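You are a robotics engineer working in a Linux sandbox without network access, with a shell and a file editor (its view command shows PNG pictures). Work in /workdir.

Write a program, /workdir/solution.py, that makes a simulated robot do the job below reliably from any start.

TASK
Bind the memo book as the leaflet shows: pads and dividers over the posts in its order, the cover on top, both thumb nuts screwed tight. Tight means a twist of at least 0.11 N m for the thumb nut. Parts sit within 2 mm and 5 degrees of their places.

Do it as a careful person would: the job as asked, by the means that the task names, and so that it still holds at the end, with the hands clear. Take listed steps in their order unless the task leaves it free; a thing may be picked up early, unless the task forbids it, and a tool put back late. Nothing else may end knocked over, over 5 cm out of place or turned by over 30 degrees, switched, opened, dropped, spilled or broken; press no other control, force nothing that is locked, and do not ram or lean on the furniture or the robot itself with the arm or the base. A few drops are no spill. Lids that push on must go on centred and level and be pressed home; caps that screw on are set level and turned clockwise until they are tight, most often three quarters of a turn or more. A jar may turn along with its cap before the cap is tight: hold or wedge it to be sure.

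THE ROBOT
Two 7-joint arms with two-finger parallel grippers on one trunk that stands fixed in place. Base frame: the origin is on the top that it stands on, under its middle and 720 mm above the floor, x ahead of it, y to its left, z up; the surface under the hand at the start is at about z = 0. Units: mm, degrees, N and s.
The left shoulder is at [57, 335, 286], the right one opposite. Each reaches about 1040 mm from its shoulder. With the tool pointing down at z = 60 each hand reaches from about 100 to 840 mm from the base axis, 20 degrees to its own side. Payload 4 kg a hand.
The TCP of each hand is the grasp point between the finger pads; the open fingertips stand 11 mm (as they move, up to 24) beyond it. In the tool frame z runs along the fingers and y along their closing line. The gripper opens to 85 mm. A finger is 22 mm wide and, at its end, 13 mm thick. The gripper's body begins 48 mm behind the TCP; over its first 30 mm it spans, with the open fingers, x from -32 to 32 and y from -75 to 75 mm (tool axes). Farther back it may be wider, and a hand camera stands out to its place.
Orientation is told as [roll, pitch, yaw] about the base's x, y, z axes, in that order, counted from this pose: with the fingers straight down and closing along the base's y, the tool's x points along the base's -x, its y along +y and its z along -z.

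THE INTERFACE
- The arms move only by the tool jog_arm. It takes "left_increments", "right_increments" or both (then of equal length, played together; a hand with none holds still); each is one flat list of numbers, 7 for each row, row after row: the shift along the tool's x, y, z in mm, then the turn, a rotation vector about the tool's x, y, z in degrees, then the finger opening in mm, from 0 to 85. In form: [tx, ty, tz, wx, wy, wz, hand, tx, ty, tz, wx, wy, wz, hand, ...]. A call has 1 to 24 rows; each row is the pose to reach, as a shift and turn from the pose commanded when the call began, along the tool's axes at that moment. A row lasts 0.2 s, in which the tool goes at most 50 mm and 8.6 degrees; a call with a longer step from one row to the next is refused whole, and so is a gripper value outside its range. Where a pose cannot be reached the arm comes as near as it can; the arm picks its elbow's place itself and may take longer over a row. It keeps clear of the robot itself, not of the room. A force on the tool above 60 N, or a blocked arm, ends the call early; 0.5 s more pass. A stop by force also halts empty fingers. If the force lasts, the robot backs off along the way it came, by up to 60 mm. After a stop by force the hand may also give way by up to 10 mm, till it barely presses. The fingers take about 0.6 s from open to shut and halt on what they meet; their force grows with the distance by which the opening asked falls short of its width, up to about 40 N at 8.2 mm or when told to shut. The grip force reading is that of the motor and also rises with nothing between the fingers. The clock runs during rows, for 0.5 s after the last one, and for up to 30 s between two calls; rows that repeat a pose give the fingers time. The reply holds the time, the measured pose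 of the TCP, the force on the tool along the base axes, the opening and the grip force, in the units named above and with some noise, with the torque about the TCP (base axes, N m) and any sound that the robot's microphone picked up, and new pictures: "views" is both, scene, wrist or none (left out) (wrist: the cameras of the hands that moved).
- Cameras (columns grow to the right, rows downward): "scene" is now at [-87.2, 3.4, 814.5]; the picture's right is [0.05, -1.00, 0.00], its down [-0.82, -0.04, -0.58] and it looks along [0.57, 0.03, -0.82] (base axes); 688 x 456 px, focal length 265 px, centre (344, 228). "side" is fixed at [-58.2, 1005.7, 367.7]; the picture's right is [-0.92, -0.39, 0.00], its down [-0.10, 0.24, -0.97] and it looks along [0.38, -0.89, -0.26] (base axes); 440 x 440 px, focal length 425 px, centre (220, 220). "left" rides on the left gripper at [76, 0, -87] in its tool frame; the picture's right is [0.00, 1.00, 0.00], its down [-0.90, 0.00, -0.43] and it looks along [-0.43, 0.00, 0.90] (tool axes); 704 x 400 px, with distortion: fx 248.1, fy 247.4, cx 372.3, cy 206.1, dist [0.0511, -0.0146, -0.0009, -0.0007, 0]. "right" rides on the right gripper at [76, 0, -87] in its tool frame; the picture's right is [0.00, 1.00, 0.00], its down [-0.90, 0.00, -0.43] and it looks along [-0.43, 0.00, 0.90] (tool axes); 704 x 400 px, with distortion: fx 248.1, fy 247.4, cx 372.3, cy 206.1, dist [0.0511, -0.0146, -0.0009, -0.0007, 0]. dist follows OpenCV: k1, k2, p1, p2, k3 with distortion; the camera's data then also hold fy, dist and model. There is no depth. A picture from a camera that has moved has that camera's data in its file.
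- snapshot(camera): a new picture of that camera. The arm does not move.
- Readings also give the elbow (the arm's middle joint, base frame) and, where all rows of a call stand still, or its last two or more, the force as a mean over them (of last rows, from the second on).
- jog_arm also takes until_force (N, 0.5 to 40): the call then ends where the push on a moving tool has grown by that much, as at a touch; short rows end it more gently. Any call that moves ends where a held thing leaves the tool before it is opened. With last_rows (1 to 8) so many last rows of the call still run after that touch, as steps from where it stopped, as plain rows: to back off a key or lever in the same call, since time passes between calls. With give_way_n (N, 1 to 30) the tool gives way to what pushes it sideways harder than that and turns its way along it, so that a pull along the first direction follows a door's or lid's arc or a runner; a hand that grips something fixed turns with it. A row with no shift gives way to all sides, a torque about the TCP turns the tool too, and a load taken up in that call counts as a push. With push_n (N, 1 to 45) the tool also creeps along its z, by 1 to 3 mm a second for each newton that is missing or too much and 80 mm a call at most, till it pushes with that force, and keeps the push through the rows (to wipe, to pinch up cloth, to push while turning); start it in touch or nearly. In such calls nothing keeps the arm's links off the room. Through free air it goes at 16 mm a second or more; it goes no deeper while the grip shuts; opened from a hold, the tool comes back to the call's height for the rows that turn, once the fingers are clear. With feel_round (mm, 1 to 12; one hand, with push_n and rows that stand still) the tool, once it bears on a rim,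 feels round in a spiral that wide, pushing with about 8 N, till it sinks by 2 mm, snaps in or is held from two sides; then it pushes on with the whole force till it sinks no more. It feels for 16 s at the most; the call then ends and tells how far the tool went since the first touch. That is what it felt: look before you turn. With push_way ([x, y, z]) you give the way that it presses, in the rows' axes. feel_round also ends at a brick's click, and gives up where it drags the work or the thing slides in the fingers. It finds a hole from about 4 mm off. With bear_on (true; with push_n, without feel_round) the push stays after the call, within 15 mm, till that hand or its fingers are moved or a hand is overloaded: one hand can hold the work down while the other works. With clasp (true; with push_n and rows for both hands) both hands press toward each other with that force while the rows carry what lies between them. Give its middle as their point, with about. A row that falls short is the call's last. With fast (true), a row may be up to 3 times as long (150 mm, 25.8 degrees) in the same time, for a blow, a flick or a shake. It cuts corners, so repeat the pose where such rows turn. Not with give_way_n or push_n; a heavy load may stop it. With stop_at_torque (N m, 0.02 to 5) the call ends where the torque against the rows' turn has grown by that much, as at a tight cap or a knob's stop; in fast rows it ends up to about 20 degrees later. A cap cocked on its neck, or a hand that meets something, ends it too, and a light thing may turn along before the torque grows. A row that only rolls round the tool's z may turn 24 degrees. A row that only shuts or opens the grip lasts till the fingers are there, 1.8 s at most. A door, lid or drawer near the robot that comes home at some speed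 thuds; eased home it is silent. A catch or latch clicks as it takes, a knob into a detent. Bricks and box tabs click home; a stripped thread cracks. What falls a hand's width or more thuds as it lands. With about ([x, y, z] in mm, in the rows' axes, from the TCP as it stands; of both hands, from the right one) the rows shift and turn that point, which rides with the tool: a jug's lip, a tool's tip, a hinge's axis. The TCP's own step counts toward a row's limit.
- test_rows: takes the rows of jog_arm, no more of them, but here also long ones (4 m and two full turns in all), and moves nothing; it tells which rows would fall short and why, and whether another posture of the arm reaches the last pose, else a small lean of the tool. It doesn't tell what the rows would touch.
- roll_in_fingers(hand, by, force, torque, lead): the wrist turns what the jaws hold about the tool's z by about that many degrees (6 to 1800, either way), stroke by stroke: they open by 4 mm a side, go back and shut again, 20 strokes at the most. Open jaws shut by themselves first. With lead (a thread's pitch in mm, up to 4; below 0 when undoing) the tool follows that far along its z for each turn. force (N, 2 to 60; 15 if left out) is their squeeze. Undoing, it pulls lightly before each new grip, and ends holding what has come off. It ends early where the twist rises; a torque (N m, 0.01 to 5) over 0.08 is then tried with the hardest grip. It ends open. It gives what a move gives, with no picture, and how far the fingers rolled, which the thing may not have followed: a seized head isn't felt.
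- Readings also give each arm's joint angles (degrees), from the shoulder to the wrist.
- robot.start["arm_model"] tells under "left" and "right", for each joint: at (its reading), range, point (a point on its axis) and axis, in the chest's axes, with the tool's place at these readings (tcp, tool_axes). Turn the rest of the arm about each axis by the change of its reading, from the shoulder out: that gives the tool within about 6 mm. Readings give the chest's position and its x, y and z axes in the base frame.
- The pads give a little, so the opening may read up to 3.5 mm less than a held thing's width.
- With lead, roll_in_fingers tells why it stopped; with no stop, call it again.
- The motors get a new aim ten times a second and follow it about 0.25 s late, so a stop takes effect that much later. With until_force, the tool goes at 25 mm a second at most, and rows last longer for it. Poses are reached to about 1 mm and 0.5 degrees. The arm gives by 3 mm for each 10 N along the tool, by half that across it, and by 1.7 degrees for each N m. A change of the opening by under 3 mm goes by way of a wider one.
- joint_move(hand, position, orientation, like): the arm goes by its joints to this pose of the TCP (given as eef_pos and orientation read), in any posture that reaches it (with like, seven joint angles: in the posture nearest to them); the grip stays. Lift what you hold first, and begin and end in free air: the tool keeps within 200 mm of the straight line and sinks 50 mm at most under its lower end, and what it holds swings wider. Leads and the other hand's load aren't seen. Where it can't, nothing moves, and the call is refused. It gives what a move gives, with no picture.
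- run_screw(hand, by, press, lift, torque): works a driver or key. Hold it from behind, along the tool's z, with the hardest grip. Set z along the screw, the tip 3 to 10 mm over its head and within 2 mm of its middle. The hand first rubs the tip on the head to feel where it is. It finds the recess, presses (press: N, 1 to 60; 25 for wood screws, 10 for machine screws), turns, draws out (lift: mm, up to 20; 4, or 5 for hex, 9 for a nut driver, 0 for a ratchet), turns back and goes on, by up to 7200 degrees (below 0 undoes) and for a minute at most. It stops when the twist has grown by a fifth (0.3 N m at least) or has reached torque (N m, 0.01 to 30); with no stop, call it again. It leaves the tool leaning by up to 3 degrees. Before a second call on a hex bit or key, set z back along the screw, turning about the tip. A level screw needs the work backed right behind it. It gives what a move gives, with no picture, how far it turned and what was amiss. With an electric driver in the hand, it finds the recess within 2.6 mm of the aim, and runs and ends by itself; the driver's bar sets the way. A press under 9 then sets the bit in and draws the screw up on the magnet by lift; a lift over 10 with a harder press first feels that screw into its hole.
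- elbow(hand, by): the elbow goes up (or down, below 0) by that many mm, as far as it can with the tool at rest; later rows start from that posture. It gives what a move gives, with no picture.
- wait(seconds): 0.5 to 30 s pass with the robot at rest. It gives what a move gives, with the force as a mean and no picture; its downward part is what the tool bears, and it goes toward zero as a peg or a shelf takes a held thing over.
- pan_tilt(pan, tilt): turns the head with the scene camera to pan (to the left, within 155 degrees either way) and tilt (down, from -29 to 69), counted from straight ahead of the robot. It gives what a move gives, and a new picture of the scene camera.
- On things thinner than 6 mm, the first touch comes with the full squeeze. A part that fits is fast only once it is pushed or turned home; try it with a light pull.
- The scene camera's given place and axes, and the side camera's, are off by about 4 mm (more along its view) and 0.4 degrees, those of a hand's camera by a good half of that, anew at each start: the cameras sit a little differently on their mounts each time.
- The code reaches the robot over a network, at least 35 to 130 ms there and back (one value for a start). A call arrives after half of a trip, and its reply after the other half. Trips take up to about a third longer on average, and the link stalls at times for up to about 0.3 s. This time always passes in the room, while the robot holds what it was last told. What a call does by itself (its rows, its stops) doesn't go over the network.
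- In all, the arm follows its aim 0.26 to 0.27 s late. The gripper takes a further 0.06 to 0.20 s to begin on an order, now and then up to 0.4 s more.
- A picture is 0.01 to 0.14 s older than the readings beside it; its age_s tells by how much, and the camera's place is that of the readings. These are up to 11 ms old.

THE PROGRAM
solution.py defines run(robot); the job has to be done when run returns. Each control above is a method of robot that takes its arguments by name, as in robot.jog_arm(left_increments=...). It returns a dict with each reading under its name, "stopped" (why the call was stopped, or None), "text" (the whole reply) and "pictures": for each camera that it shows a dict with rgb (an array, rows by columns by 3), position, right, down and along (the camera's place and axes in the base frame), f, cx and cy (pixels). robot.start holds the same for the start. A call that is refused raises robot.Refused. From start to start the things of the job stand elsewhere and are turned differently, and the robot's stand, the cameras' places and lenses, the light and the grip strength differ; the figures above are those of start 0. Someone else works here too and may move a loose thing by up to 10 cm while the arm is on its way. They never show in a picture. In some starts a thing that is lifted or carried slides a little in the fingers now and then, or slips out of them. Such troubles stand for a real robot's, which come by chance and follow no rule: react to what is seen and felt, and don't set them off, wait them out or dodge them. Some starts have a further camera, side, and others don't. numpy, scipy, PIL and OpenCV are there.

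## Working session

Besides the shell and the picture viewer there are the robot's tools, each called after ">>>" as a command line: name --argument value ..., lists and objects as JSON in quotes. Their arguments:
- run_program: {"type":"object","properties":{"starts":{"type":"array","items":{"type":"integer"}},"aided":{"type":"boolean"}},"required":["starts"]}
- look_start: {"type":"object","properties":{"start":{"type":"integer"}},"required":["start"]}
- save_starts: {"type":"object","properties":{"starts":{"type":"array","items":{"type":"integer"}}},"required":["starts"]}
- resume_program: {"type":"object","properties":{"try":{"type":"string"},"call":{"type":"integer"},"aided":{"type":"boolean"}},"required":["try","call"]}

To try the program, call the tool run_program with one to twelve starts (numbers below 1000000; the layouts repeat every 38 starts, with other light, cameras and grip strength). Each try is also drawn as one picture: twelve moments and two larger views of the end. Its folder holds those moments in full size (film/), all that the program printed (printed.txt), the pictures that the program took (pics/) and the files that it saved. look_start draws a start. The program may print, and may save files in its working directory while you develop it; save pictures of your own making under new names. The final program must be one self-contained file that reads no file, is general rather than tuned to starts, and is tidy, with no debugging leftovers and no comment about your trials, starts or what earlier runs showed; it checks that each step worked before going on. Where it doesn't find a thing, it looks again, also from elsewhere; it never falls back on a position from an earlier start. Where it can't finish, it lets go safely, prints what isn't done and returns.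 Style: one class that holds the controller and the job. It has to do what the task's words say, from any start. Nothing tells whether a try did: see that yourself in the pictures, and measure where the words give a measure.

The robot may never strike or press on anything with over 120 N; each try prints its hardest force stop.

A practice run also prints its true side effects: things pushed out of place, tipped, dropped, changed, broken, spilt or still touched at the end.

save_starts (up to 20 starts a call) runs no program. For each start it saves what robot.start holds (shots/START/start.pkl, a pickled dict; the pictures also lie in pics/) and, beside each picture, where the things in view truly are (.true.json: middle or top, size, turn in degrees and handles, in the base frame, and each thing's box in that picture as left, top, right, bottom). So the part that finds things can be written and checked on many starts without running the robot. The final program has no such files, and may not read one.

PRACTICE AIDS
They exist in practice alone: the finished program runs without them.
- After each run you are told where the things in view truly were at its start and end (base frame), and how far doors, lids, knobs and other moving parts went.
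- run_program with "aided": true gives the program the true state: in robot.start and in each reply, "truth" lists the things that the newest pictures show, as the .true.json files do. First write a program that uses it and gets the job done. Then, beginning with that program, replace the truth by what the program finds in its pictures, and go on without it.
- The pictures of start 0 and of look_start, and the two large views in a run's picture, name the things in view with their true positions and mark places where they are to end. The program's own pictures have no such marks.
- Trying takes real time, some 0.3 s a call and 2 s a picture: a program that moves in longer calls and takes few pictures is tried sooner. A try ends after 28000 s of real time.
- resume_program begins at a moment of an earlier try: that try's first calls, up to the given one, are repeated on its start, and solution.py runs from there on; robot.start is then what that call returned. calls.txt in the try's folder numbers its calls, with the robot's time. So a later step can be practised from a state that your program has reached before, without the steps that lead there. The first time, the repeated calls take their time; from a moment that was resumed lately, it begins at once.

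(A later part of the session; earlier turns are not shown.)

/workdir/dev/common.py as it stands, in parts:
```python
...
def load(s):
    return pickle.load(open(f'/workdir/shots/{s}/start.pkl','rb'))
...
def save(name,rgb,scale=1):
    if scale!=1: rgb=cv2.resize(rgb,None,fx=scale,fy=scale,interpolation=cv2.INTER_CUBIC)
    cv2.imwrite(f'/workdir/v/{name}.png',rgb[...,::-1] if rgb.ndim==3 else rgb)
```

>>> run_program --starts '[23,4]'

```text
start 23: the program ran to its end; ended at 95 s after 81 calls; force stops 0; side effects: none; picture: runs/007_start23/film.png
truly, at the start (base frame, mm): punched note pad middle [243.0, 465.0, 24.0], turned -12.0 degrees; tab divider middle [277.0, 508.0, 19.0], turned -101.0 degrees; punched note pad middle [267.0, -169.0, 24.0], turned 155.0 degrees; tab divider middle [289.0, -128.0, 19.0], turned -85.0 degrees; punched note pad middle [205.0, 179.0, 4.0], turned -105.0 degrees; tab divider middle [116.0, -143.0, 19.0], turned -85.0 degrees; punched note pad middle [315.0, 38.0, 6.0], turned -71.0 degrees; front cover middle [502.0, 522.0, 14.0], turned -111.0 degrees; thumb nut middle [432.0, 92.0, 8.0], turned -49.0 degrees; thumb nut middle [413.0, 286.0, 8.0], turned 94.0 degrees; page rest middle [321.0, 506.0, 9.0], turned -101.0 degrees; nut board middle [400.0, 180.0, 8.0], turned -90.0 degrees; back cover middle [290.0, 180.0, 31.0], turned -90.0 degrees; leaflet middle [607.0, 180.0, 118.0], turned -90.0 degrees; page rest middle [246.0, -126.0, 9.0], turned -85.0 degrees; pen end knob middle [300.0, 725.0, 19.0], turned -90.0 degrees
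truly, at the end (base frame, mm): punched note pad middle [243.0, 465.0, 24.0], turned -12.0 degrees; tab divider middle [277.0, 508.0, 19.0], turned -101.0 degrees; punched note pad middle [267.0, -169.0, 24.0], turned 155.0 degrees; tab divider middle [289.0, -128.0, 19.0], turned -85.0 degrees; punched note pad middle [205.0, 179.0, 4.0], turned -105.0 degrees; tab divider middle [116.0, -143.0, 19.0], turned -85.0 degrees; punched note pad middle [315.0, 38.0, 6.0], turned -71.0 degrees; front cover middle [502.0, 522.0, 14.0], turned -111.0 degrees; thumb nut middle [432.0, 92.0, 8.0], turned -49.0 degrees; thumb nut middle [413.0, 286.0, 8.0], turned 94.0 degrees; page rest middle [321.0, 506.0, 9.0], turned -101.0 degrees; beehive bead middle [250.0, 725.0, 22.0], turned -90.0 degrees; pen end knob middle [300.0, 725.0, 19.0], turned -90.0 degrees; bead board middle [300.0, 750.0, 10.0], turned -90.0 degrees; round bead middle [350.0, 775.0, 19.0], turned -90.0 degrees; page rest middle [246.0, -126.0, 9.0], turned -85.0 degrees
done 37 sim 95.0 real 117.89484643936157 cpu 2.300907841

start 4: the program ran to its end; ended at 116 s after 89 calls; force stops 0; side effects: none; picture: runs/007_start4/film.png
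truly, at the start (base frame, mm): punched note pad middle [153.0, -70.0, 4.0], turned 153.0 degrees; tab divider middle [215.0, 103.0, 19.0], turned -93.0 degrees; punched note pad middle [241.0, -400.0, 4.0], turned -178.0 degrees; tab divider middle [400.0, -551.0, 19.0], turned -98.0 degrees; punched note pad middle [54.0, 144.0, 8.0], turned 129.0 degrees; tab divider middle [228.0, -525.0, 19.0], turned -98.0 degrees; punched note pad middle [393.0, -356.0, 4.0], turned 46.0 degrees; front cover middle [446.0, 122.0, 12.0], turned -83.0 degrees; thumb nut middle [192.0, -162.0, 8.0], turned -97.0 degrees; thumb nut middle [289.0, -101.0, 8.0], turned 51.0 degrees; page rest middle [358.0, -538.0, 9.0], turned -98.0 degrees; page rest middle [259.0, 108.0, 9.0], turned -93.0 degrees; nut board middle [400.0, -220.0, 8.0], turned -90.0 degrees; back cover middle [290.0, -220.0, 31.0], turned -90.0 degrees; leaflet middle [607.0, -220.0, 118.0], turned -90.0 degrees; pen end knob middle [300.0, 325.0, 19.0], turned -90.0 degrees
truly, at the end (base frame, mm): punched note pad middle [153.0, -70.0, 4.0], turned 153.0 degrees; tab divider middle [215.0, 103.0, 19.0], turned -93.0 degrees; punched note pad middle [241.0, -400.0, 4.0], turned -178.0 degrees; tab divider middle [400.0, -551.0, 19.0], turned -98.0 degrees; punched note pad middle [54.0, 144.0, 8.0], turned 129.0 degrees; tab divider middle [228.0, -525.0, 19.0], turned -98.0 degrees; punched note pad middle [393.0, -356.0, 4.0], turned 46.0 degrees; front cover middle [446.0, 122.0, 12.0], turned -83.0 degrees; thumb nut middle [192.0, -162.0, 8.0], turned -97.0 degrees; thumb nut middle [289.0, -101.0, 8.0], turned 51.0 degrees; round bead middle [350.0, 375.0, 19.0], turned -90.0 degrees; pen end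 knob middle [300.0, 325.0, 19.0], turned -90.0 degrees; spacer bead middle [300.0, 375.0, 16.0], turned -90.0 degrees; bead board middle [300.0, 350.0, 10.0], turned -90.0 degrees; beehive bead middle [250.0, 325.0, 22.0], turned -90.0 degrees; round bead middle [250.0, 375.0, 19.0], turned -90.0 degrees
done 37 sim 115.7 real 144.5834515094757 cpu 2.520025142
```

```bash
cd /workdir; ls; ls dev dev/parts dev/data runs; wc -l dev/parts/*.py dev/*.py; cat dev/parts/a_head.py dev/parts/b_geom.py dev/parts/c_cam.py
```

```text
dev
pics
runs
shots
solution.py
start0
v
dev:
__pycache__
ba1.py
ba2.py
ba3.py
collect.py
common.py
data
kin.py
mont.py
ortho.py
parts
x1.py
x2.py
x3.py
x4.py
xbase.py

dev/data:
23.pkl
4.pkl

dev/parts:
a_head.py
b_geom.py
c_cam.py
m_motion.py

runs:
003_start0
004_start4
005_start4
006_start4
007_start23
007_start4
   28 dev/parts/a_head.py
  152 dev/parts/b_geom.py
   38 dev/parts/c_cam.py
  245 dev/parts/m_motion.py
   13 dev/ba1.py
   28 dev/ba2.py
   54 dev/ba3.py
   33 dev/collect.py
   13 dev/common.py
   30 dev/kin.py
   10 dev/mont.py
   23 dev/ortho.py
   20 dev/x1.py
   32 dev/x2.py
   55 dev/x3.py
   24 dev/x4.py
   41 dev/xbase.py
  839 total
"""Binds the memo book: threads the pages over the posts in the leaflet's order and screws both nuts tight.

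Units are mm, degrees and N. A pose is a 4 x 4 matrix in the base frame. A sheet's frame lies in its middle, with x
along its length, y toward its holes and z out of its face; the book's frame is that of the back cover's face.
"""
import itertools
from types import SimpleNamespace

import cv2
import numpy as np
from scipy import ndimage
from scipy.optimize import least_squares, linear_sum_assignment
from scipy.spatial.transform import Rotation

HANDS = ("left", "right")
SIDE = {"left": 1, "right": -1}
UP = np.array([0.0, 0.0, 1.0])
TOOL_DOWN = np.diag([-1.0, 1.0, -1.0])

PADS = ("pink", "yellow", "green", "blue")
DIVIDERS = ("orange", "teal", "purple")
SHEET_SIZE = {**dict.fromkeys(PADS, (118.0, 56.0, 8.0)), **dict.fromkeys(DIVIDERS, (118.0, 56.0, 2.0)),
              "cover": (120.0, 58.0, 3.0)}
HOLES = np.array([[-40.0, 18.0], [40.0, 18.0]])
HOLE_RADIUS = 3.5
BOOK_FACE, POST_TOP = 8.0, 57.0
NUT_RADIUS, NUT_HEIGHT = 10.3, 15.0


# ---------------------------------------------------------------------------------------------------------- poses

def turn(vector):
    """Rotation matrix of a rotation vector in degrees."""
    return cv2.Rodrigues(np.radians(np.asarray(vector, float)))[0]


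def turn_vector(rotation):
    return Rotation.from_matrix(rotation).as_rotvec(degrees=True)


def frame(position=(0, 0, 0), rotation=np.eye(3)):
    pose = np.eye(4)
    pose[:3, :3], pose[:3, 3] = rotation, position
    return pose


def inverse(pose):
    return frame(-pose[:3, :3].T @ pose[:3, 3], pose[:3, :3].T)


def apply(pose, points):
    return np.asarray(points, float) @ pose[:3, :3].T + pose[:3, 3]


def shifted(pose, shift):
    return frame(pose[:3, 3] + shift, pose[:3, :3])


def step_pose(step):
    """Pose of a shift followed by a rotation vector."""
    return frame(step[:3], turn(step[3:6]))


def pose_gap(a, b):
    """Distance and angle between two poses."""
    return np.linalg.norm(a[:3, 3] - b[:3, 3]), np.linalg.norm(turn_vector(a[:3, :3].T @ b[:3, :3]))


def unit(vector):
    return vector / np.maximum(np.linalg.norm(vector, axis=-1, keepdims=True), 1e-9)


def wrap(angle):
    return (angle + 180) % 360 - 180


def heading(vector):
    return np.degrees(np.arctan2(vector[1], vector[0]))


def tilt_of(axis):
    return np.degrees(np.arccos(np.clip(abs(axis[2]), 0, 1)))


def tool_pose(position, yaw, pitch=0.0):
    """A tool that points down; a positive pitch raises its camera's side."""
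    return frame(position, turn(UP * yaw) @ TOOL_DOWN @ turn([0, pitch, 0]))


def yaw_and_lean(pose):
    """Splits a tool's orientation into its yaw and the rotation vector that leans it from the vertical."""
    axis = np.cross(-UP, pose[:3, 2])
    lean = unit(axis) * np.degrees(np.arctan2(np.linalg.norm(axis), -pose[2, 2]))
    return heading((turn(-lean) @ pose[:3, :3] @ TOOL_DOWN)[:, 0]), lean


def line(start, end, step=45.0, turn_step=8.0):
    """Poses along the straight way from one pose to another, without the first."""
    distance, angle = pose_gap(start, end)
    count = max(1, int(np.ceil(max(distance / step, angle / turn_step))))
    change = turn_vector(start[:3, :3].T @ end[:3, :3])
    return [frame(start[:3, 3] + (end[:3, 3] - start[:3, 3]) * u, start[:3, :3] @ turn(change * u))
            for u in np.arange(1, count + 1) / count]


def grid(*axes):
    return np.array(list(itertools.product(*axes)), float)


def box(pose, size):
    return pose, np.asarray(size, float) / 2


def box_distance(points, solid):
    """Signed distance of points from a box."""
    pose, half = solid
    beyond = np.abs((points - pose[:3, 3]) @ pose[:3, :3]) - half
    return np.linalg.norm(np.maximum(beyond, 0), axis=-1) + np.minimum(beyond.max(-1), 0)


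# -------------------------------------------------------------------------------------------------- arm and hand

def arm_state(model, joints):
    """Tool pose, joint places and joint axes in the base frame."""
    pose, places, axes = model.chest, [], []
    for point, axis, angle in zip(model.points, model.axes, joints - model.at):
        places.append(pose[:3, :3] @ point + pose[:3, 3])
        axes.append(pose[:3, :3] @ axis)
        rotation = turn(axis * angle)
        pose = pose @ frame(point - rotation @ point, rotation)
    return pose @ model.tool, np.array(places), np.array(axes)


def follow(model, joints, target, rounds=2):
    """Joint angles after the smallest joint motion toward a pose, as the arm's controller makes it."""
    for _ in range(rounds):
        pose, places, axes = arm_state(model, joints)
        jacobian = np.vstack([np.cross(axes, pose[:3, 3] - places).T / 1000, axes.T])
        error = np.r_[(target[:3, 3] - pose[:3, 3]) / 1000, cv2.Rodrigues(target[:3, :3] @ pose[:3, :3].T)[0][:, 0]]
        change = np.degrees(jacobian.T @ np.linalg.solve(jacobian @ jacobian.T + 1e-5 * np.eye(6), error))
        joints = joints + change * min(1.0, 25 / max(np.abs(change).max(), 1e-9))
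    return joints


def upright_posture(model, target):
    """Joint angles that reach a pose with the elbow up, or None where the wrist is out of reach."""
    wrist = apply(target, [0, 0, -model.hand_length]) - model.shoulder
    reach = np.linalg.norm(wrist)
    upper, fore = model.upper_arm, model.forearm
    if not 245 < reach < upper + fore - 8:
        return None
    bend = np.degrees(np.arccos((reach ** 2 - upper ** 2 - fore ** 2) / (2 * upper * fore)))
    rise = np.degrees(np.arcsin(wrist[2] / reach) + np.arccos((upper ** 2 + reach ** 2 - fore ** 2) / (2 * upper * reach)))
    signs = np.sign(model.axes[[0, 6], 2]) * -1
    joints = np.array([-heading(wrist) * signs[0], 90 - rise, 0, bend, 0, 90 + rise - bend,
                       wrap(180 - yaw_and_lean(target)[0] + heading(wrist)) * signs[1]])
    joints = follow(model, joints, target, 8)
    joints[6] = wrap(joints[6])
    return joints if pose_gap(arm_state(model, joints)[0], target)[0] < 2 else None


def joint_room(model, joints):
    """Degrees left to the nearest joint limit."""
    return min((joints - model.limits[:, 0]).min(), (model.limits[:, 1] - joints).min())


def fingertip(opening):
    """How far the fingertips stand beyond the TCP."""
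    return float(np.interp(opening, [0, 21, 40, 56, 62, 66.5, 70, 78, 85],
                           [24.5, 24.1, 22.4, 19.7, 18.4, 17.3, 16.2, 13.7, 11.0]))


def hand_spheres(opening):
    """Spheres (x, y, z, radius in the tool frame) that cover the hand and the wrist."""
    half, tip = opening / 2, fingertip(opening)
    pair = [(0, half + 5, tip - 11, 12), (0, half + 12, tip - 36, 16), (0, half + 18, tip - 60, 18), (0, 40, -80, 26)]
    return np.array([(x, y * sign, z, r) for x, y, z, r in pair for sign in (-1, 1)]
                    + [(0, 0, -85, 42), (0, 0, -135, 42), (0, 0, -190, 46), (0, 0, -250, 50), (0, 0, -310, 55),
                       (80, 0, -100, 32), (50, -25, -170, 28), (50, 25, -170, 28)], float)


# -------------------------------------------------------------------------------------------------------- cameras

def camera_pose(view):
    return view.tool @ view.mount


def project(view, points, camera=None):
    """Pixels of points in the base frame; those outside of the lens's field come out far outside the picture."""
    camera = camera_pose(view) if camera is None else camera
    local = (np.asarray(points, float) - camera[:3, 3]) @ camera[:3, :3]
    depth = np.maximum(local[..., 2], 1e-3)
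    x, y = local[..., 0] / depth, local[..., 1] / depth
    k1, k2, p1, p2, k3 = view.dist
    r2 = np.minimum(x * x + y * y, 3.4)
    radial = 1 + r2 * (k1 + r2 * (k2 + r2 * k3))
    u = view.lens[0, 0] * (x * radial + 2 * p1 * x * y + p2 * (r2 + 2 * x * x)) + view.lens[0, 2]
    v = view.lens[1, 1] * (y * radial + 2 * p2 * x * y + p1 * (r2 + 2 * y * y)) + view.lens[1, 2]
    return np.clip(np.stack([u, v], -1), -2000, 2000)


def on_level(view, pixels, z):
    """Where the rays of pixels meet the level plane at height z."""
    pixels = np.asarray(pixels, float)
    flat = cv2.undistortPoints(pixels.reshape(-1, 1, 2), view.lens, view.dist)[:, 0]
    camera = camera_pose(view)
    rays = np.c_[flat, np.ones(len(flat))] @ camera[:3, :3].T
    points = camera[:3, 3] + rays * ((z - camera[2, 3]) / np.minimum(rays[:, 2:], -1e-3))
    return points.reshape(pixels.shape[:-1] + (3,))


def sample(image, pixels, smooth=True):
    """Values of an image at pixels, zero outside of it."""
    shape = pixels.shape[:-1]
    flat = pixels.reshape(-1, shape[-1], 2).astype(np.float32)
    values = cv2.remap(image, flat, None, cv2.INTER_LINEAR if smooth else cv2.INTER_NEAREST)
    return values.reshape(shape + image.shape[2:])
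```

```bash
cd /workdir; cat dev/parts/m_motion.py dev/collect.py dev/common.py
```

```text
class MemoBinder:
    """Holds the controller and the job."""

    def __init__(self, robot):
        self.robot = robot
        self.state = robot.start
        self.arms = {hand: self.read_arm_model(hand) for hand in HANDS}
        self.commanded = {hand: self.pose(hand) for hand in HANDS}
        self.opening = dict.fromkeys(HANDS, 85.0)
        self.mounts = {hand: self.stated_mount(hand) for hand in HANDS}
        self.book = None
        self.leaflet = None

    # ---------------------------------------------------------------------------------------------------- readings

    def pose(self, hand):
        rotation = Rotation.from_euler("xyz", self.state[f"{hand}_orientation"], degrees=True).as_matrix()
        return frame(self.state[f"{hand}_eef_pos"], rotation @ TOOL_DOWN)

    def joints(self, hand):
        return np.array(self.state[f"{hand}_joint angles"], float)

    def width(self, hand):
        return self.state[f"{hand}_gripper_width"]

    def force(self, hand):
        return np.array(self.state.get(f"{hand}_mean force", self.state[f"{hand}_ft_force"]), float)

    def read_arm_model(self, hand):
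        told = self.state["arm_model"][hand]
        points = np.array(told["point"], float)
        chest = frame(self.state["chest position"], np.array(self.state["chest axes"], float).T)
        tool = frame(told["tcp"], Rotation.from_matrix(np.array(told["tool_axes"], float).T).as_matrix())
        return SimpleNamespace(points=points, axes=unit(np.array(told["axis"], float)), at=np.array(told["at"], float),
                               limits=np.array(told["range"], float), chest=chest, tool=tool,
                               shoulder=apply(chest, [*points[0, :2], points[1, 2]]),
                               upper_arm=np.linalg.norm(points[3] - points[1]),
                               forearm=np.linalg.norm(points[5] - points[3]),
                               hand_length=np.linalg.norm(tool[:3, 3] - points[5]))

    @staticmethod
    def stated_camera(picture):
        axes = np.array([picture["right"], picture["down"], picture["along"]], float).T
        return frame(picture["position"], Rotation.from_matrix(axes).as_matrix())

    def stated_mount(self, hand):
        return inverse(self.pose(hand)) @ self.stated_camera(self.state["pictures"][hand])

    def view(self, camera):
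        """The newest picture of a camera, with its place and lens."""
        if camera not in self.state["pictures"]:
            self.call("snapshot", camera=camera)
        picture = self.state["pictures"][camera]
        lens = np.array([[picture["f"], 0, picture["cx"]], [0, picture.get("fy", picture["f"]), picture["cy"]], [0, 0, 1]])
        view = SimpleNamespace(rgb=np.ascontiguousarray(picture["rgb"], np.uint8), lens=lens, camera=camera,
                               dist=np.array(picture.get("dist", np.zeros(5)), float),
                               tool=self.stated_camera(picture), mount=np.eye(4), opening=None)
        if camera in HANDS:
            view.tool, view.mount, view.opening = self.pose(camera), self.mounts[camera], self.width(camera)
        return view

    # ------------------------------------------------------------------------------------------------------ moving

    def call(self, control, **arguments):
        reply = getattr(self.robot, control)(**arguments)
        self.state = reply if "left_eef_pos" in reply else {**self.state, "pictures": reply["pictures"]}
        return reply

    def rows(self, hand, poses):
        back = inverse(self.commanded[hand])
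        steps = [back @ pose for pose in poses]
        return [float(x) for step in steps for x in (*step[:3, 3], *turn_vector(step[:3, :3]), self.opening[hand])]

    def jog(self, hand, poses, opening=None, hold=0, look=False, **options):
        """Moves a hand through poses and tells whether it got to the last one."""
        if opening is not None:
            self.opening[hand] = float(np.clip(opening, 0, 85))
        poses = list(poses) + [poses[-1]] * hold
        for first in range(0, len(poses), 21):
            part = poses[first:first + 21]
            pictures = {"views": "wrist"} if look and first + 21 >= len(poses) else {}
            reply = self.call("jog_arm", **{f"{hand}_increments": self.rows(hand, part)}, **pictures, **options)
            short = bool(reply["stopped"]) or "out of reach" in reply["text"]
            self.commanded[hand] = self.pose(hand) if short or "push_n" in options else part[-1]
            if short:
                return False
        return True

    def move(self, hand, target, step=45.0, **options):
        return self.jog(hand, line(self.commanded[hand], target, step), **options)

    def set_opening(self, hand, opening, **options):
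        return self.jog(hand, [self.commanded[hand]], opening=opening, hold=1, **options)

    def raise_elbow(self, hand):
        """Brings an elbow that has swung aside back up."""
        upright = upright_posture(self.arms[hand], self.pose(hand))
        if upright is None or joint_room(self.arms[hand], upright) < 3:
            return
        elbows = [arm_state(self.arms[hand], joints)[1][3] for joints in (self.joints(hand), upright)]
        if np.linalg.norm(elbows[1] - elbows[0]) > 70 and abs(upright[6] - self.joints(hand)[6]) < 150:
            self.call("elbow", hand=hand, by=float(max(elbows[1][2] - elbows[0][2], 5) + 5))
            self.commanded[hand] = self.pose(hand)

    # ------------------------------------------------------------------------------------------- planning the ways

    def room(self):
        """Boxes for what stands tall: the walls, both cards, the robot's feet and its camera mast."""
        bench = self.book @ frame((0, 0, -BOOK_FACE), turn(UP * 90))
        card = frame(rotation=turn([0, 37.4, 0]))
        leaflet, span = (bench @ frame((150, 0, 0)), 510) if self.leaflet is None else (self.leaflet, 426)
        return [box(bench @ frame((540, 0, 400)), (200, 3000, 1600)),
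                box(bench @ frame((0, -720, 400)), (3000, 200, 1600)),
                box(leaflet @ card @ frame((100, 0, 150)), (204, span, 304)),
                box(bench @ frame((198, 610, 0)) @ card @ frame((100, 0, 160)), (204, 226, 324)),
                box(bench @ frame((10, 570, 15)), (154, 104, 30)),
                box(frame((0, 0, 25)), (86, 86, 50)), box(frame((0, 0, 85)), (144, 60, 60)),
                box(frame((-45, 0, 450), turn([0, -8, 0])), (44, 44, 720)),
                *[box(frame((*arm.shoulder[:2], 160)), (90, 90, 320)) for arm in self.arms.values()]]

    def clearance(self, spheres, solids):
        return min((box_distance(spheres[:, :3], solid) - spheres[:, 3]).min() for solid in solids)

    def rehearse(self, hand, joints, poses, opening, load=None):
        """Joint angles at the end of a way, or None if a limit or the room is in the way."""
        arm, body = self.arms[hand], hand_spheres(opening)
        body = body if load is None else np.vstack([body, load])
        room = self.room()
        swept = np.vstack([np.c_[apply(pose, body[:, :3]), body[:, 3]] for pose in poses])
        at_start = self.clearance(swept[:len(body)], room)
        if self.clearance(swept, room) < min(4.0, at_start - 1):
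            return None
        least, links = min(2.5, joint_room(arm, joints) - 0.3), []
        for pose in poses:
            joints = follow(arm, joints, pose)
            if joint_room(arm, joints) < least or joints[3] < 14:
                return None
            places = arm_state(arm, joints)[1]
            links += [(*places[3], 62), (*(places[3] + places[5]) / 2, 55), (*(places[3] + places[1]) / 2, 60)]
        return joints if self.clearance(np.array(links), room[:4] + room[7:8]) > 5 else None

    def crossing(self, hand, start, goal, spin, via):
        """A way between two poses that turns the tool by spin and bends round the arm's own shoulder."""
        arm = self.arms[hand]
        (yaw, lean), goal_lean = yaw_and_lean(start), yaw_and_lean(goal)[1]
        corners = np.array([start[:3, 3], *via, goal[:3, 3]])
        along = np.r_[0, np.cumsum(np.linalg.norm(np.diff(corners, axis=0), axis=1) + 1e-6)]
        count = int(np.ceil(max(along[-1] / 44, np.hypot(spin, np.linalg.norm(goal_lean - lean)) / 7.8, 1)))
        nearest = min(230, *[np.linalg.norm((corner - arm.shoulder)[:2]) - 1 for corner in corners[[0, -1]]])
        poses = [start]
        for u in np.arange(1, count) / count:
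            place = [np.interp(u * along[-1], along, corners[:, axis]) for axis in range(3)]
            pose = frame(place, turn(lean + (goal_lean - lean) * u) @ turn(UP * (yaw + spin * u)) @ TOOL_DOWN)
            outward = unit((pose[:3, 3] - arm.shoulder) * [1, 1, 0])
            while (np.linalg.norm(apply(pose, [0, 0, -arm.hand_length]) - arm.shoulder) < 262
                   or np.linalg.norm((pose[:3, 3] - arm.shoulder)[:2]) < nearest):
                pose = shifted(pose, outward * 4)
            poses += line(poses[-1], pose, 48, 8.4)
        return poses[1:] + line(poses[-1], goal, 48, 8.4)

    def ways(self, hand, joints, start, goal, height, opening, load=None):
        """Yields rehearsed ways that rise to a height, cross and come down, each with its last joint angles."""
        short = wrap(yaw_and_lean(goal)[0] - yaw_and_lean(start)[0])
        sweep = heading(goal[:3, 3] - self.arms[hand].shoulder) - heading(start[:3, 3] - self.arms[hand].shoulder)
        spins = [spin for spin in (short, short - 360 * np.sign(short))
                 if abs(joints[6] + self.arms[hand].axes[6, 2] * (spin - sweep) * 0.75) < 185]
        for rise, detour in itertools.product((0, 70, 160), (False, True)):
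            first, last = (shifted(pose, UP * max(0, height + rise - pose[2, 3])) for pose in (start, goal))
            via = [(self.book[0, 3] - 20, *pose[1:3, 3]) for pose in (first, last)] if detour else []
            for spin in spins:
                poses = (line(start, first) if first[2, 3] > start[2, 3] else []) \
                    + self.crossing(hand, first, last, spin, via) + (line(last, goal) if last[2, 3] > goal[2, 3] else [])
                reached = self.rehearse(hand, joints, [start] + poses, opening, load)
                if reached is not None:
                    yield poses, reached

    def robot_agrees(self, hand, poses):
        """Asks the robot whether it can follow a way; it knows its own body best."""
        picked = [poses[i] for i in np.unique(np.linspace(0, len(poses) - 1, 24).round().astype(int))]
        try:
            return "would fall short" not in self.robot.test_rows(**{f"{hand}_increments": self.rows(hand, picked)})["text"]
        except self.robot.Refused:
            return True

    def travel(self, hand, goal, height=105.0, load=None, opening=None, **options):
        """Goes to a pose through free air."""
        self.commanded[hand] = self.pose(hand)
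        widest = max(self.width(hand), opening or 0)
        ways = self.ways(hand, self.joints(hand), self.commanded[hand], goal, height, widest, load)
        for poses, _ in itertools.islice(ways, 5):
            if self.robot_agrees(hand, poses):
                return self.jog(hand, poses, opening=opening, **options)
        return False

    def reachable(self, hand, pose, opening=85.0, margin=6.0):
        """The upright posture for a pose, if that keeps clear of the limits and the room."""
        body = hand_spheres(opening)
        if self.clearance(np.c_[apply(pose, body[:, :3]), body[:, 3]], self.room()) < margin:
            return None
        joints = upright_posture(self.arms[hand], pose)
        if joints is None or joint_room(self.arms[hand], joints) < 3 or abs(joints[6]) > 167:
            return None
        return joints

    def park(self, hand):
        """Takes a hand out of the other one's way, to its own side."""
        shoulder = self.arms[hand].shoulder
        y = SIDE[hand] * max(300.0, SIDE[hand] * self.book[1, 3] + 380)
        x = shoulder[0] + max(130.0, np.sqrt(max(0.0, 320 ** 2 - (y - shoulder[1]) ** 2)))
        if np.linalg.norm(self.pose(hand)[:3, 3] - [x, y, 260]) < 30:
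            return
        outward = heading([x - shoulder[0], y - shoulder[1]])
        held = wrap(yaw_and_lean(self.pose(hand))[0] - heading(self.pose(hand)[:3, 3] - shoulder) - 180)
        for swing in (np.clip(held, -120, 120), 0):
            if self.travel(hand, tool_pose((x, y, 260), outward + 180 + swing), height=130):
                return

    def take_turn(self, hand):
        self.park("left" if hand == "right" else "right")

    def viewpoints(self, hand, target, distance, shifts, yaws=()):
        """Sets of tool poses from which the hand's camera sees a point, the handiest first."""
        now = yaw_and_lean(self.pose(hand))[0]
        ranked = sorted([(abs(wrap(yaw - now)) / 4 + (0 if index < len(yaws) else 50) + extra + more, yaw, pitch, far)
                         for index, yaw in enumerate([*yaws, *(now + np.arange(0, 360, 30))])
                         for pitch, extra in ((0, 0), (15, 55), (-18, 60)) for far, more in ((1, 0), (1.3, 70))])
        for _, yaw, pitch, far in ranked:
            aim = self.mounts[hand][:3, 3] + distance * far * (turn([0, -19, 0]) @ UP)
            poses = [tool_pose(target, yaw, pitch) @ frame(-aim + [0, shift * far, 0]) for shift in shifts]
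            if all(self.reachable(hand, pose) is not None for pose in poses):
                yield poses

    def look_at(self, hand, target, distance=200.0, shifts=(55.0, -55.0), yaws=()):
        """Pictures of a point from places side by side."""
        self.take_turn(hand)
        for poses in itertools.islice(self.viewpoints(hand, target, distance, shifts, yaws), 6):
            views = []
            for pose in poses:
                if not self.travel(hand, pose, opening=85, hold=1, look=True):
                    break
                views.append(self.view(hand))
            if len(views) == len(poses):
                return views
        return []

import os,sys,pickle,time,re
sys.path.insert(0,'/workdir/dev')
from common import truth
def run(robot):
    s=int(re.search(r'start(\d+)',os.getcwd()).group(1)); T=truth(s%38)
    b=MemoBinder(robot); out=[]; t0=time.time()
    for h in HANDS+('scene',): out.append(('start',b.view(h)))
    B=[t['centre'] for t in T if t['name']=='back cover']
    B=B[0] if B else {13:(290,-420),14:(290,-320),17:(290,-320),18:(290,180),25:(290,-420)}[s%38]
    b.book=frame((B[0],B[1],8),turn(UP*-90))
    try:
        for h in ('right','left'):
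            b.take_turn(h); b.raise_elbow(h); sg=SIDE[h]
            for tgt,yaw in (((B[0]+150,B[1]+sg*300,0),0),((B[0]-110,B[1]+sg*300,0),180),((B[0]-40,B[1]+sg*30,0),180-90*sg)):
                V=b.look_at(h,np.array(tgt,float),360,(0,),[yaw]); out+=[('survey',v) for v in V]
                if not V: print('no view',h,tgt)
            for yaw in (90,180,270):
                V=b.look_at(h,np.array([B[0],B[1],15.]),190,(0,),[yaw]); out+=[('book',v) for v in V]
            b.raise_elbow(h)
            for t in T:
                if t['name'] in('punched note pad','tab divider','front cover','thumb nut') and (t['centre'][1]>B[1])==(h=='left'):
                    nut=t['name']=='thumb nut'
                    V=b.look_at(h,np.array(t['centre']),170 if nut else 200,(45,-45) if nut else (55,-55),[] if nut else [t['yaw'],t['yaw']+180]); out+=[(t,v) for v in V]
                    if not V: print('no view',h,t)
                    b.raise_elbow(h)
            if h=='right':
                b.park(h); b.call('pan_tilt',pan=float(heading([700,B[1]])),tilt=48); out.append(('scene',b.view('scene')))
        b.park('left'); out.append(('scene',b.view('scene')))
    finally:
        for _,v in out: v.rgb=cv2.imencode('.png',v.rgb)[1]
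        pickle.dump(out,open(f'/workdir/dev/data/{s}.pkl','wb'))
    print('done',len(out),'sim',b.state['t'],'real',time.time()-t0,'cpu',time.process_time())
import pickle, json, glob, numpy as np, cv2
def load(s):
    return pickle.load(open(f'/workdir/shots/{s}/start.pkl','rb'))
def truth(s):
    out=[];seen=set()
    for f in sorted(glob.glob(f'/workdir/shots/{s}/pics/*.true.json')):
        for t in json.load(open(f))['things']:
            k=(t['name'],tuple(t['centre']))
            if k not in seen: seen.add(k); out.append(t)
    return out
def save(name,rgb,scale=1):
    if scale!=1: rgb=cv2.resize(rgb,None,fx=scale,fy=scale,interpolation=cv2.INTER_CUBIC)
    cv2.imwrite(f'/workdir/v/{name}.png',rgb[...,::-1] if rgb.ndim==3 else rgb)
```

```bash
cd /workdir; cat > dev/data.py <<'E'
import pickle, cv2, numpy as np, sys
from types import SimpleNamespace
def views(s):
    out=pickle.load(open(f'/workdir/dev/data/{s}.pkl','rb'))
    for _,v in out: v.rgb=cv2.imdecode(v.rgb,1)
    return out
def montage(imgs,cols,scale=1.0):
    h=max(i.shape[0] for i in imgs); w=max(i.shape[1] for i in imgs)
    rows=(len(imgs)+cols-1)//cols
    M=np.zeros((rows*h,cols*w,3),np.uint8)
    for k,i in enumerate(imgs):
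        if i.ndim==2: i=np.dstack([i]*3)
        M[k//cols*h:k//cols*h+i.shape[0],k%cols*w:k%cols*w+i.shape[1]]=i
    return cv2.resize(M,None,fx=scale,fy=scale,interpolation=cv2.INTER_AREA) if scale!=1 else M
E
python -c "
import sys; sys.path.insert(0,'dev')
from data import *; from common import *
V=views(23)
for i,(t,v) in enumerate(V): print(i,t if isinstance(t,str) else t['name'],v.camera,end='; ')
save('a',montage([v.rgb for t,v in V if t in('survey','book')],3))
save('b',montage([v.rgb for t,v in V if isinstance(t,dict)][::2],3))
"
```

```text
0 start left; 1 start right; 2 start scene; 3 survey right; 4 survey right; 5 survey right; 6 book right; 7 book right; 8 book right; 9 punched note pad right; 10 punched note pad right; 11 tab divider right; 12 tab divider right; 13 punched note pad right; 14 punched note pad right; 15 tab divider right; 16 tab divider right; 17 punched note pad right; 18 punched note pad right; 19 thumb nut right; 20 thumb nut right; 21 scene scene; 22 survey left; 23 survey left; 24 survey left; 25 book left; 26 book left; 27 book left; 28 punched note pad left; 29 punched note pad left; 30 tab divider left; 31 tab divider left; 32 front cover left; 33 front cover left; 34 thumb nut left; 35 thumb nut left; 36 scene scene; 
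```

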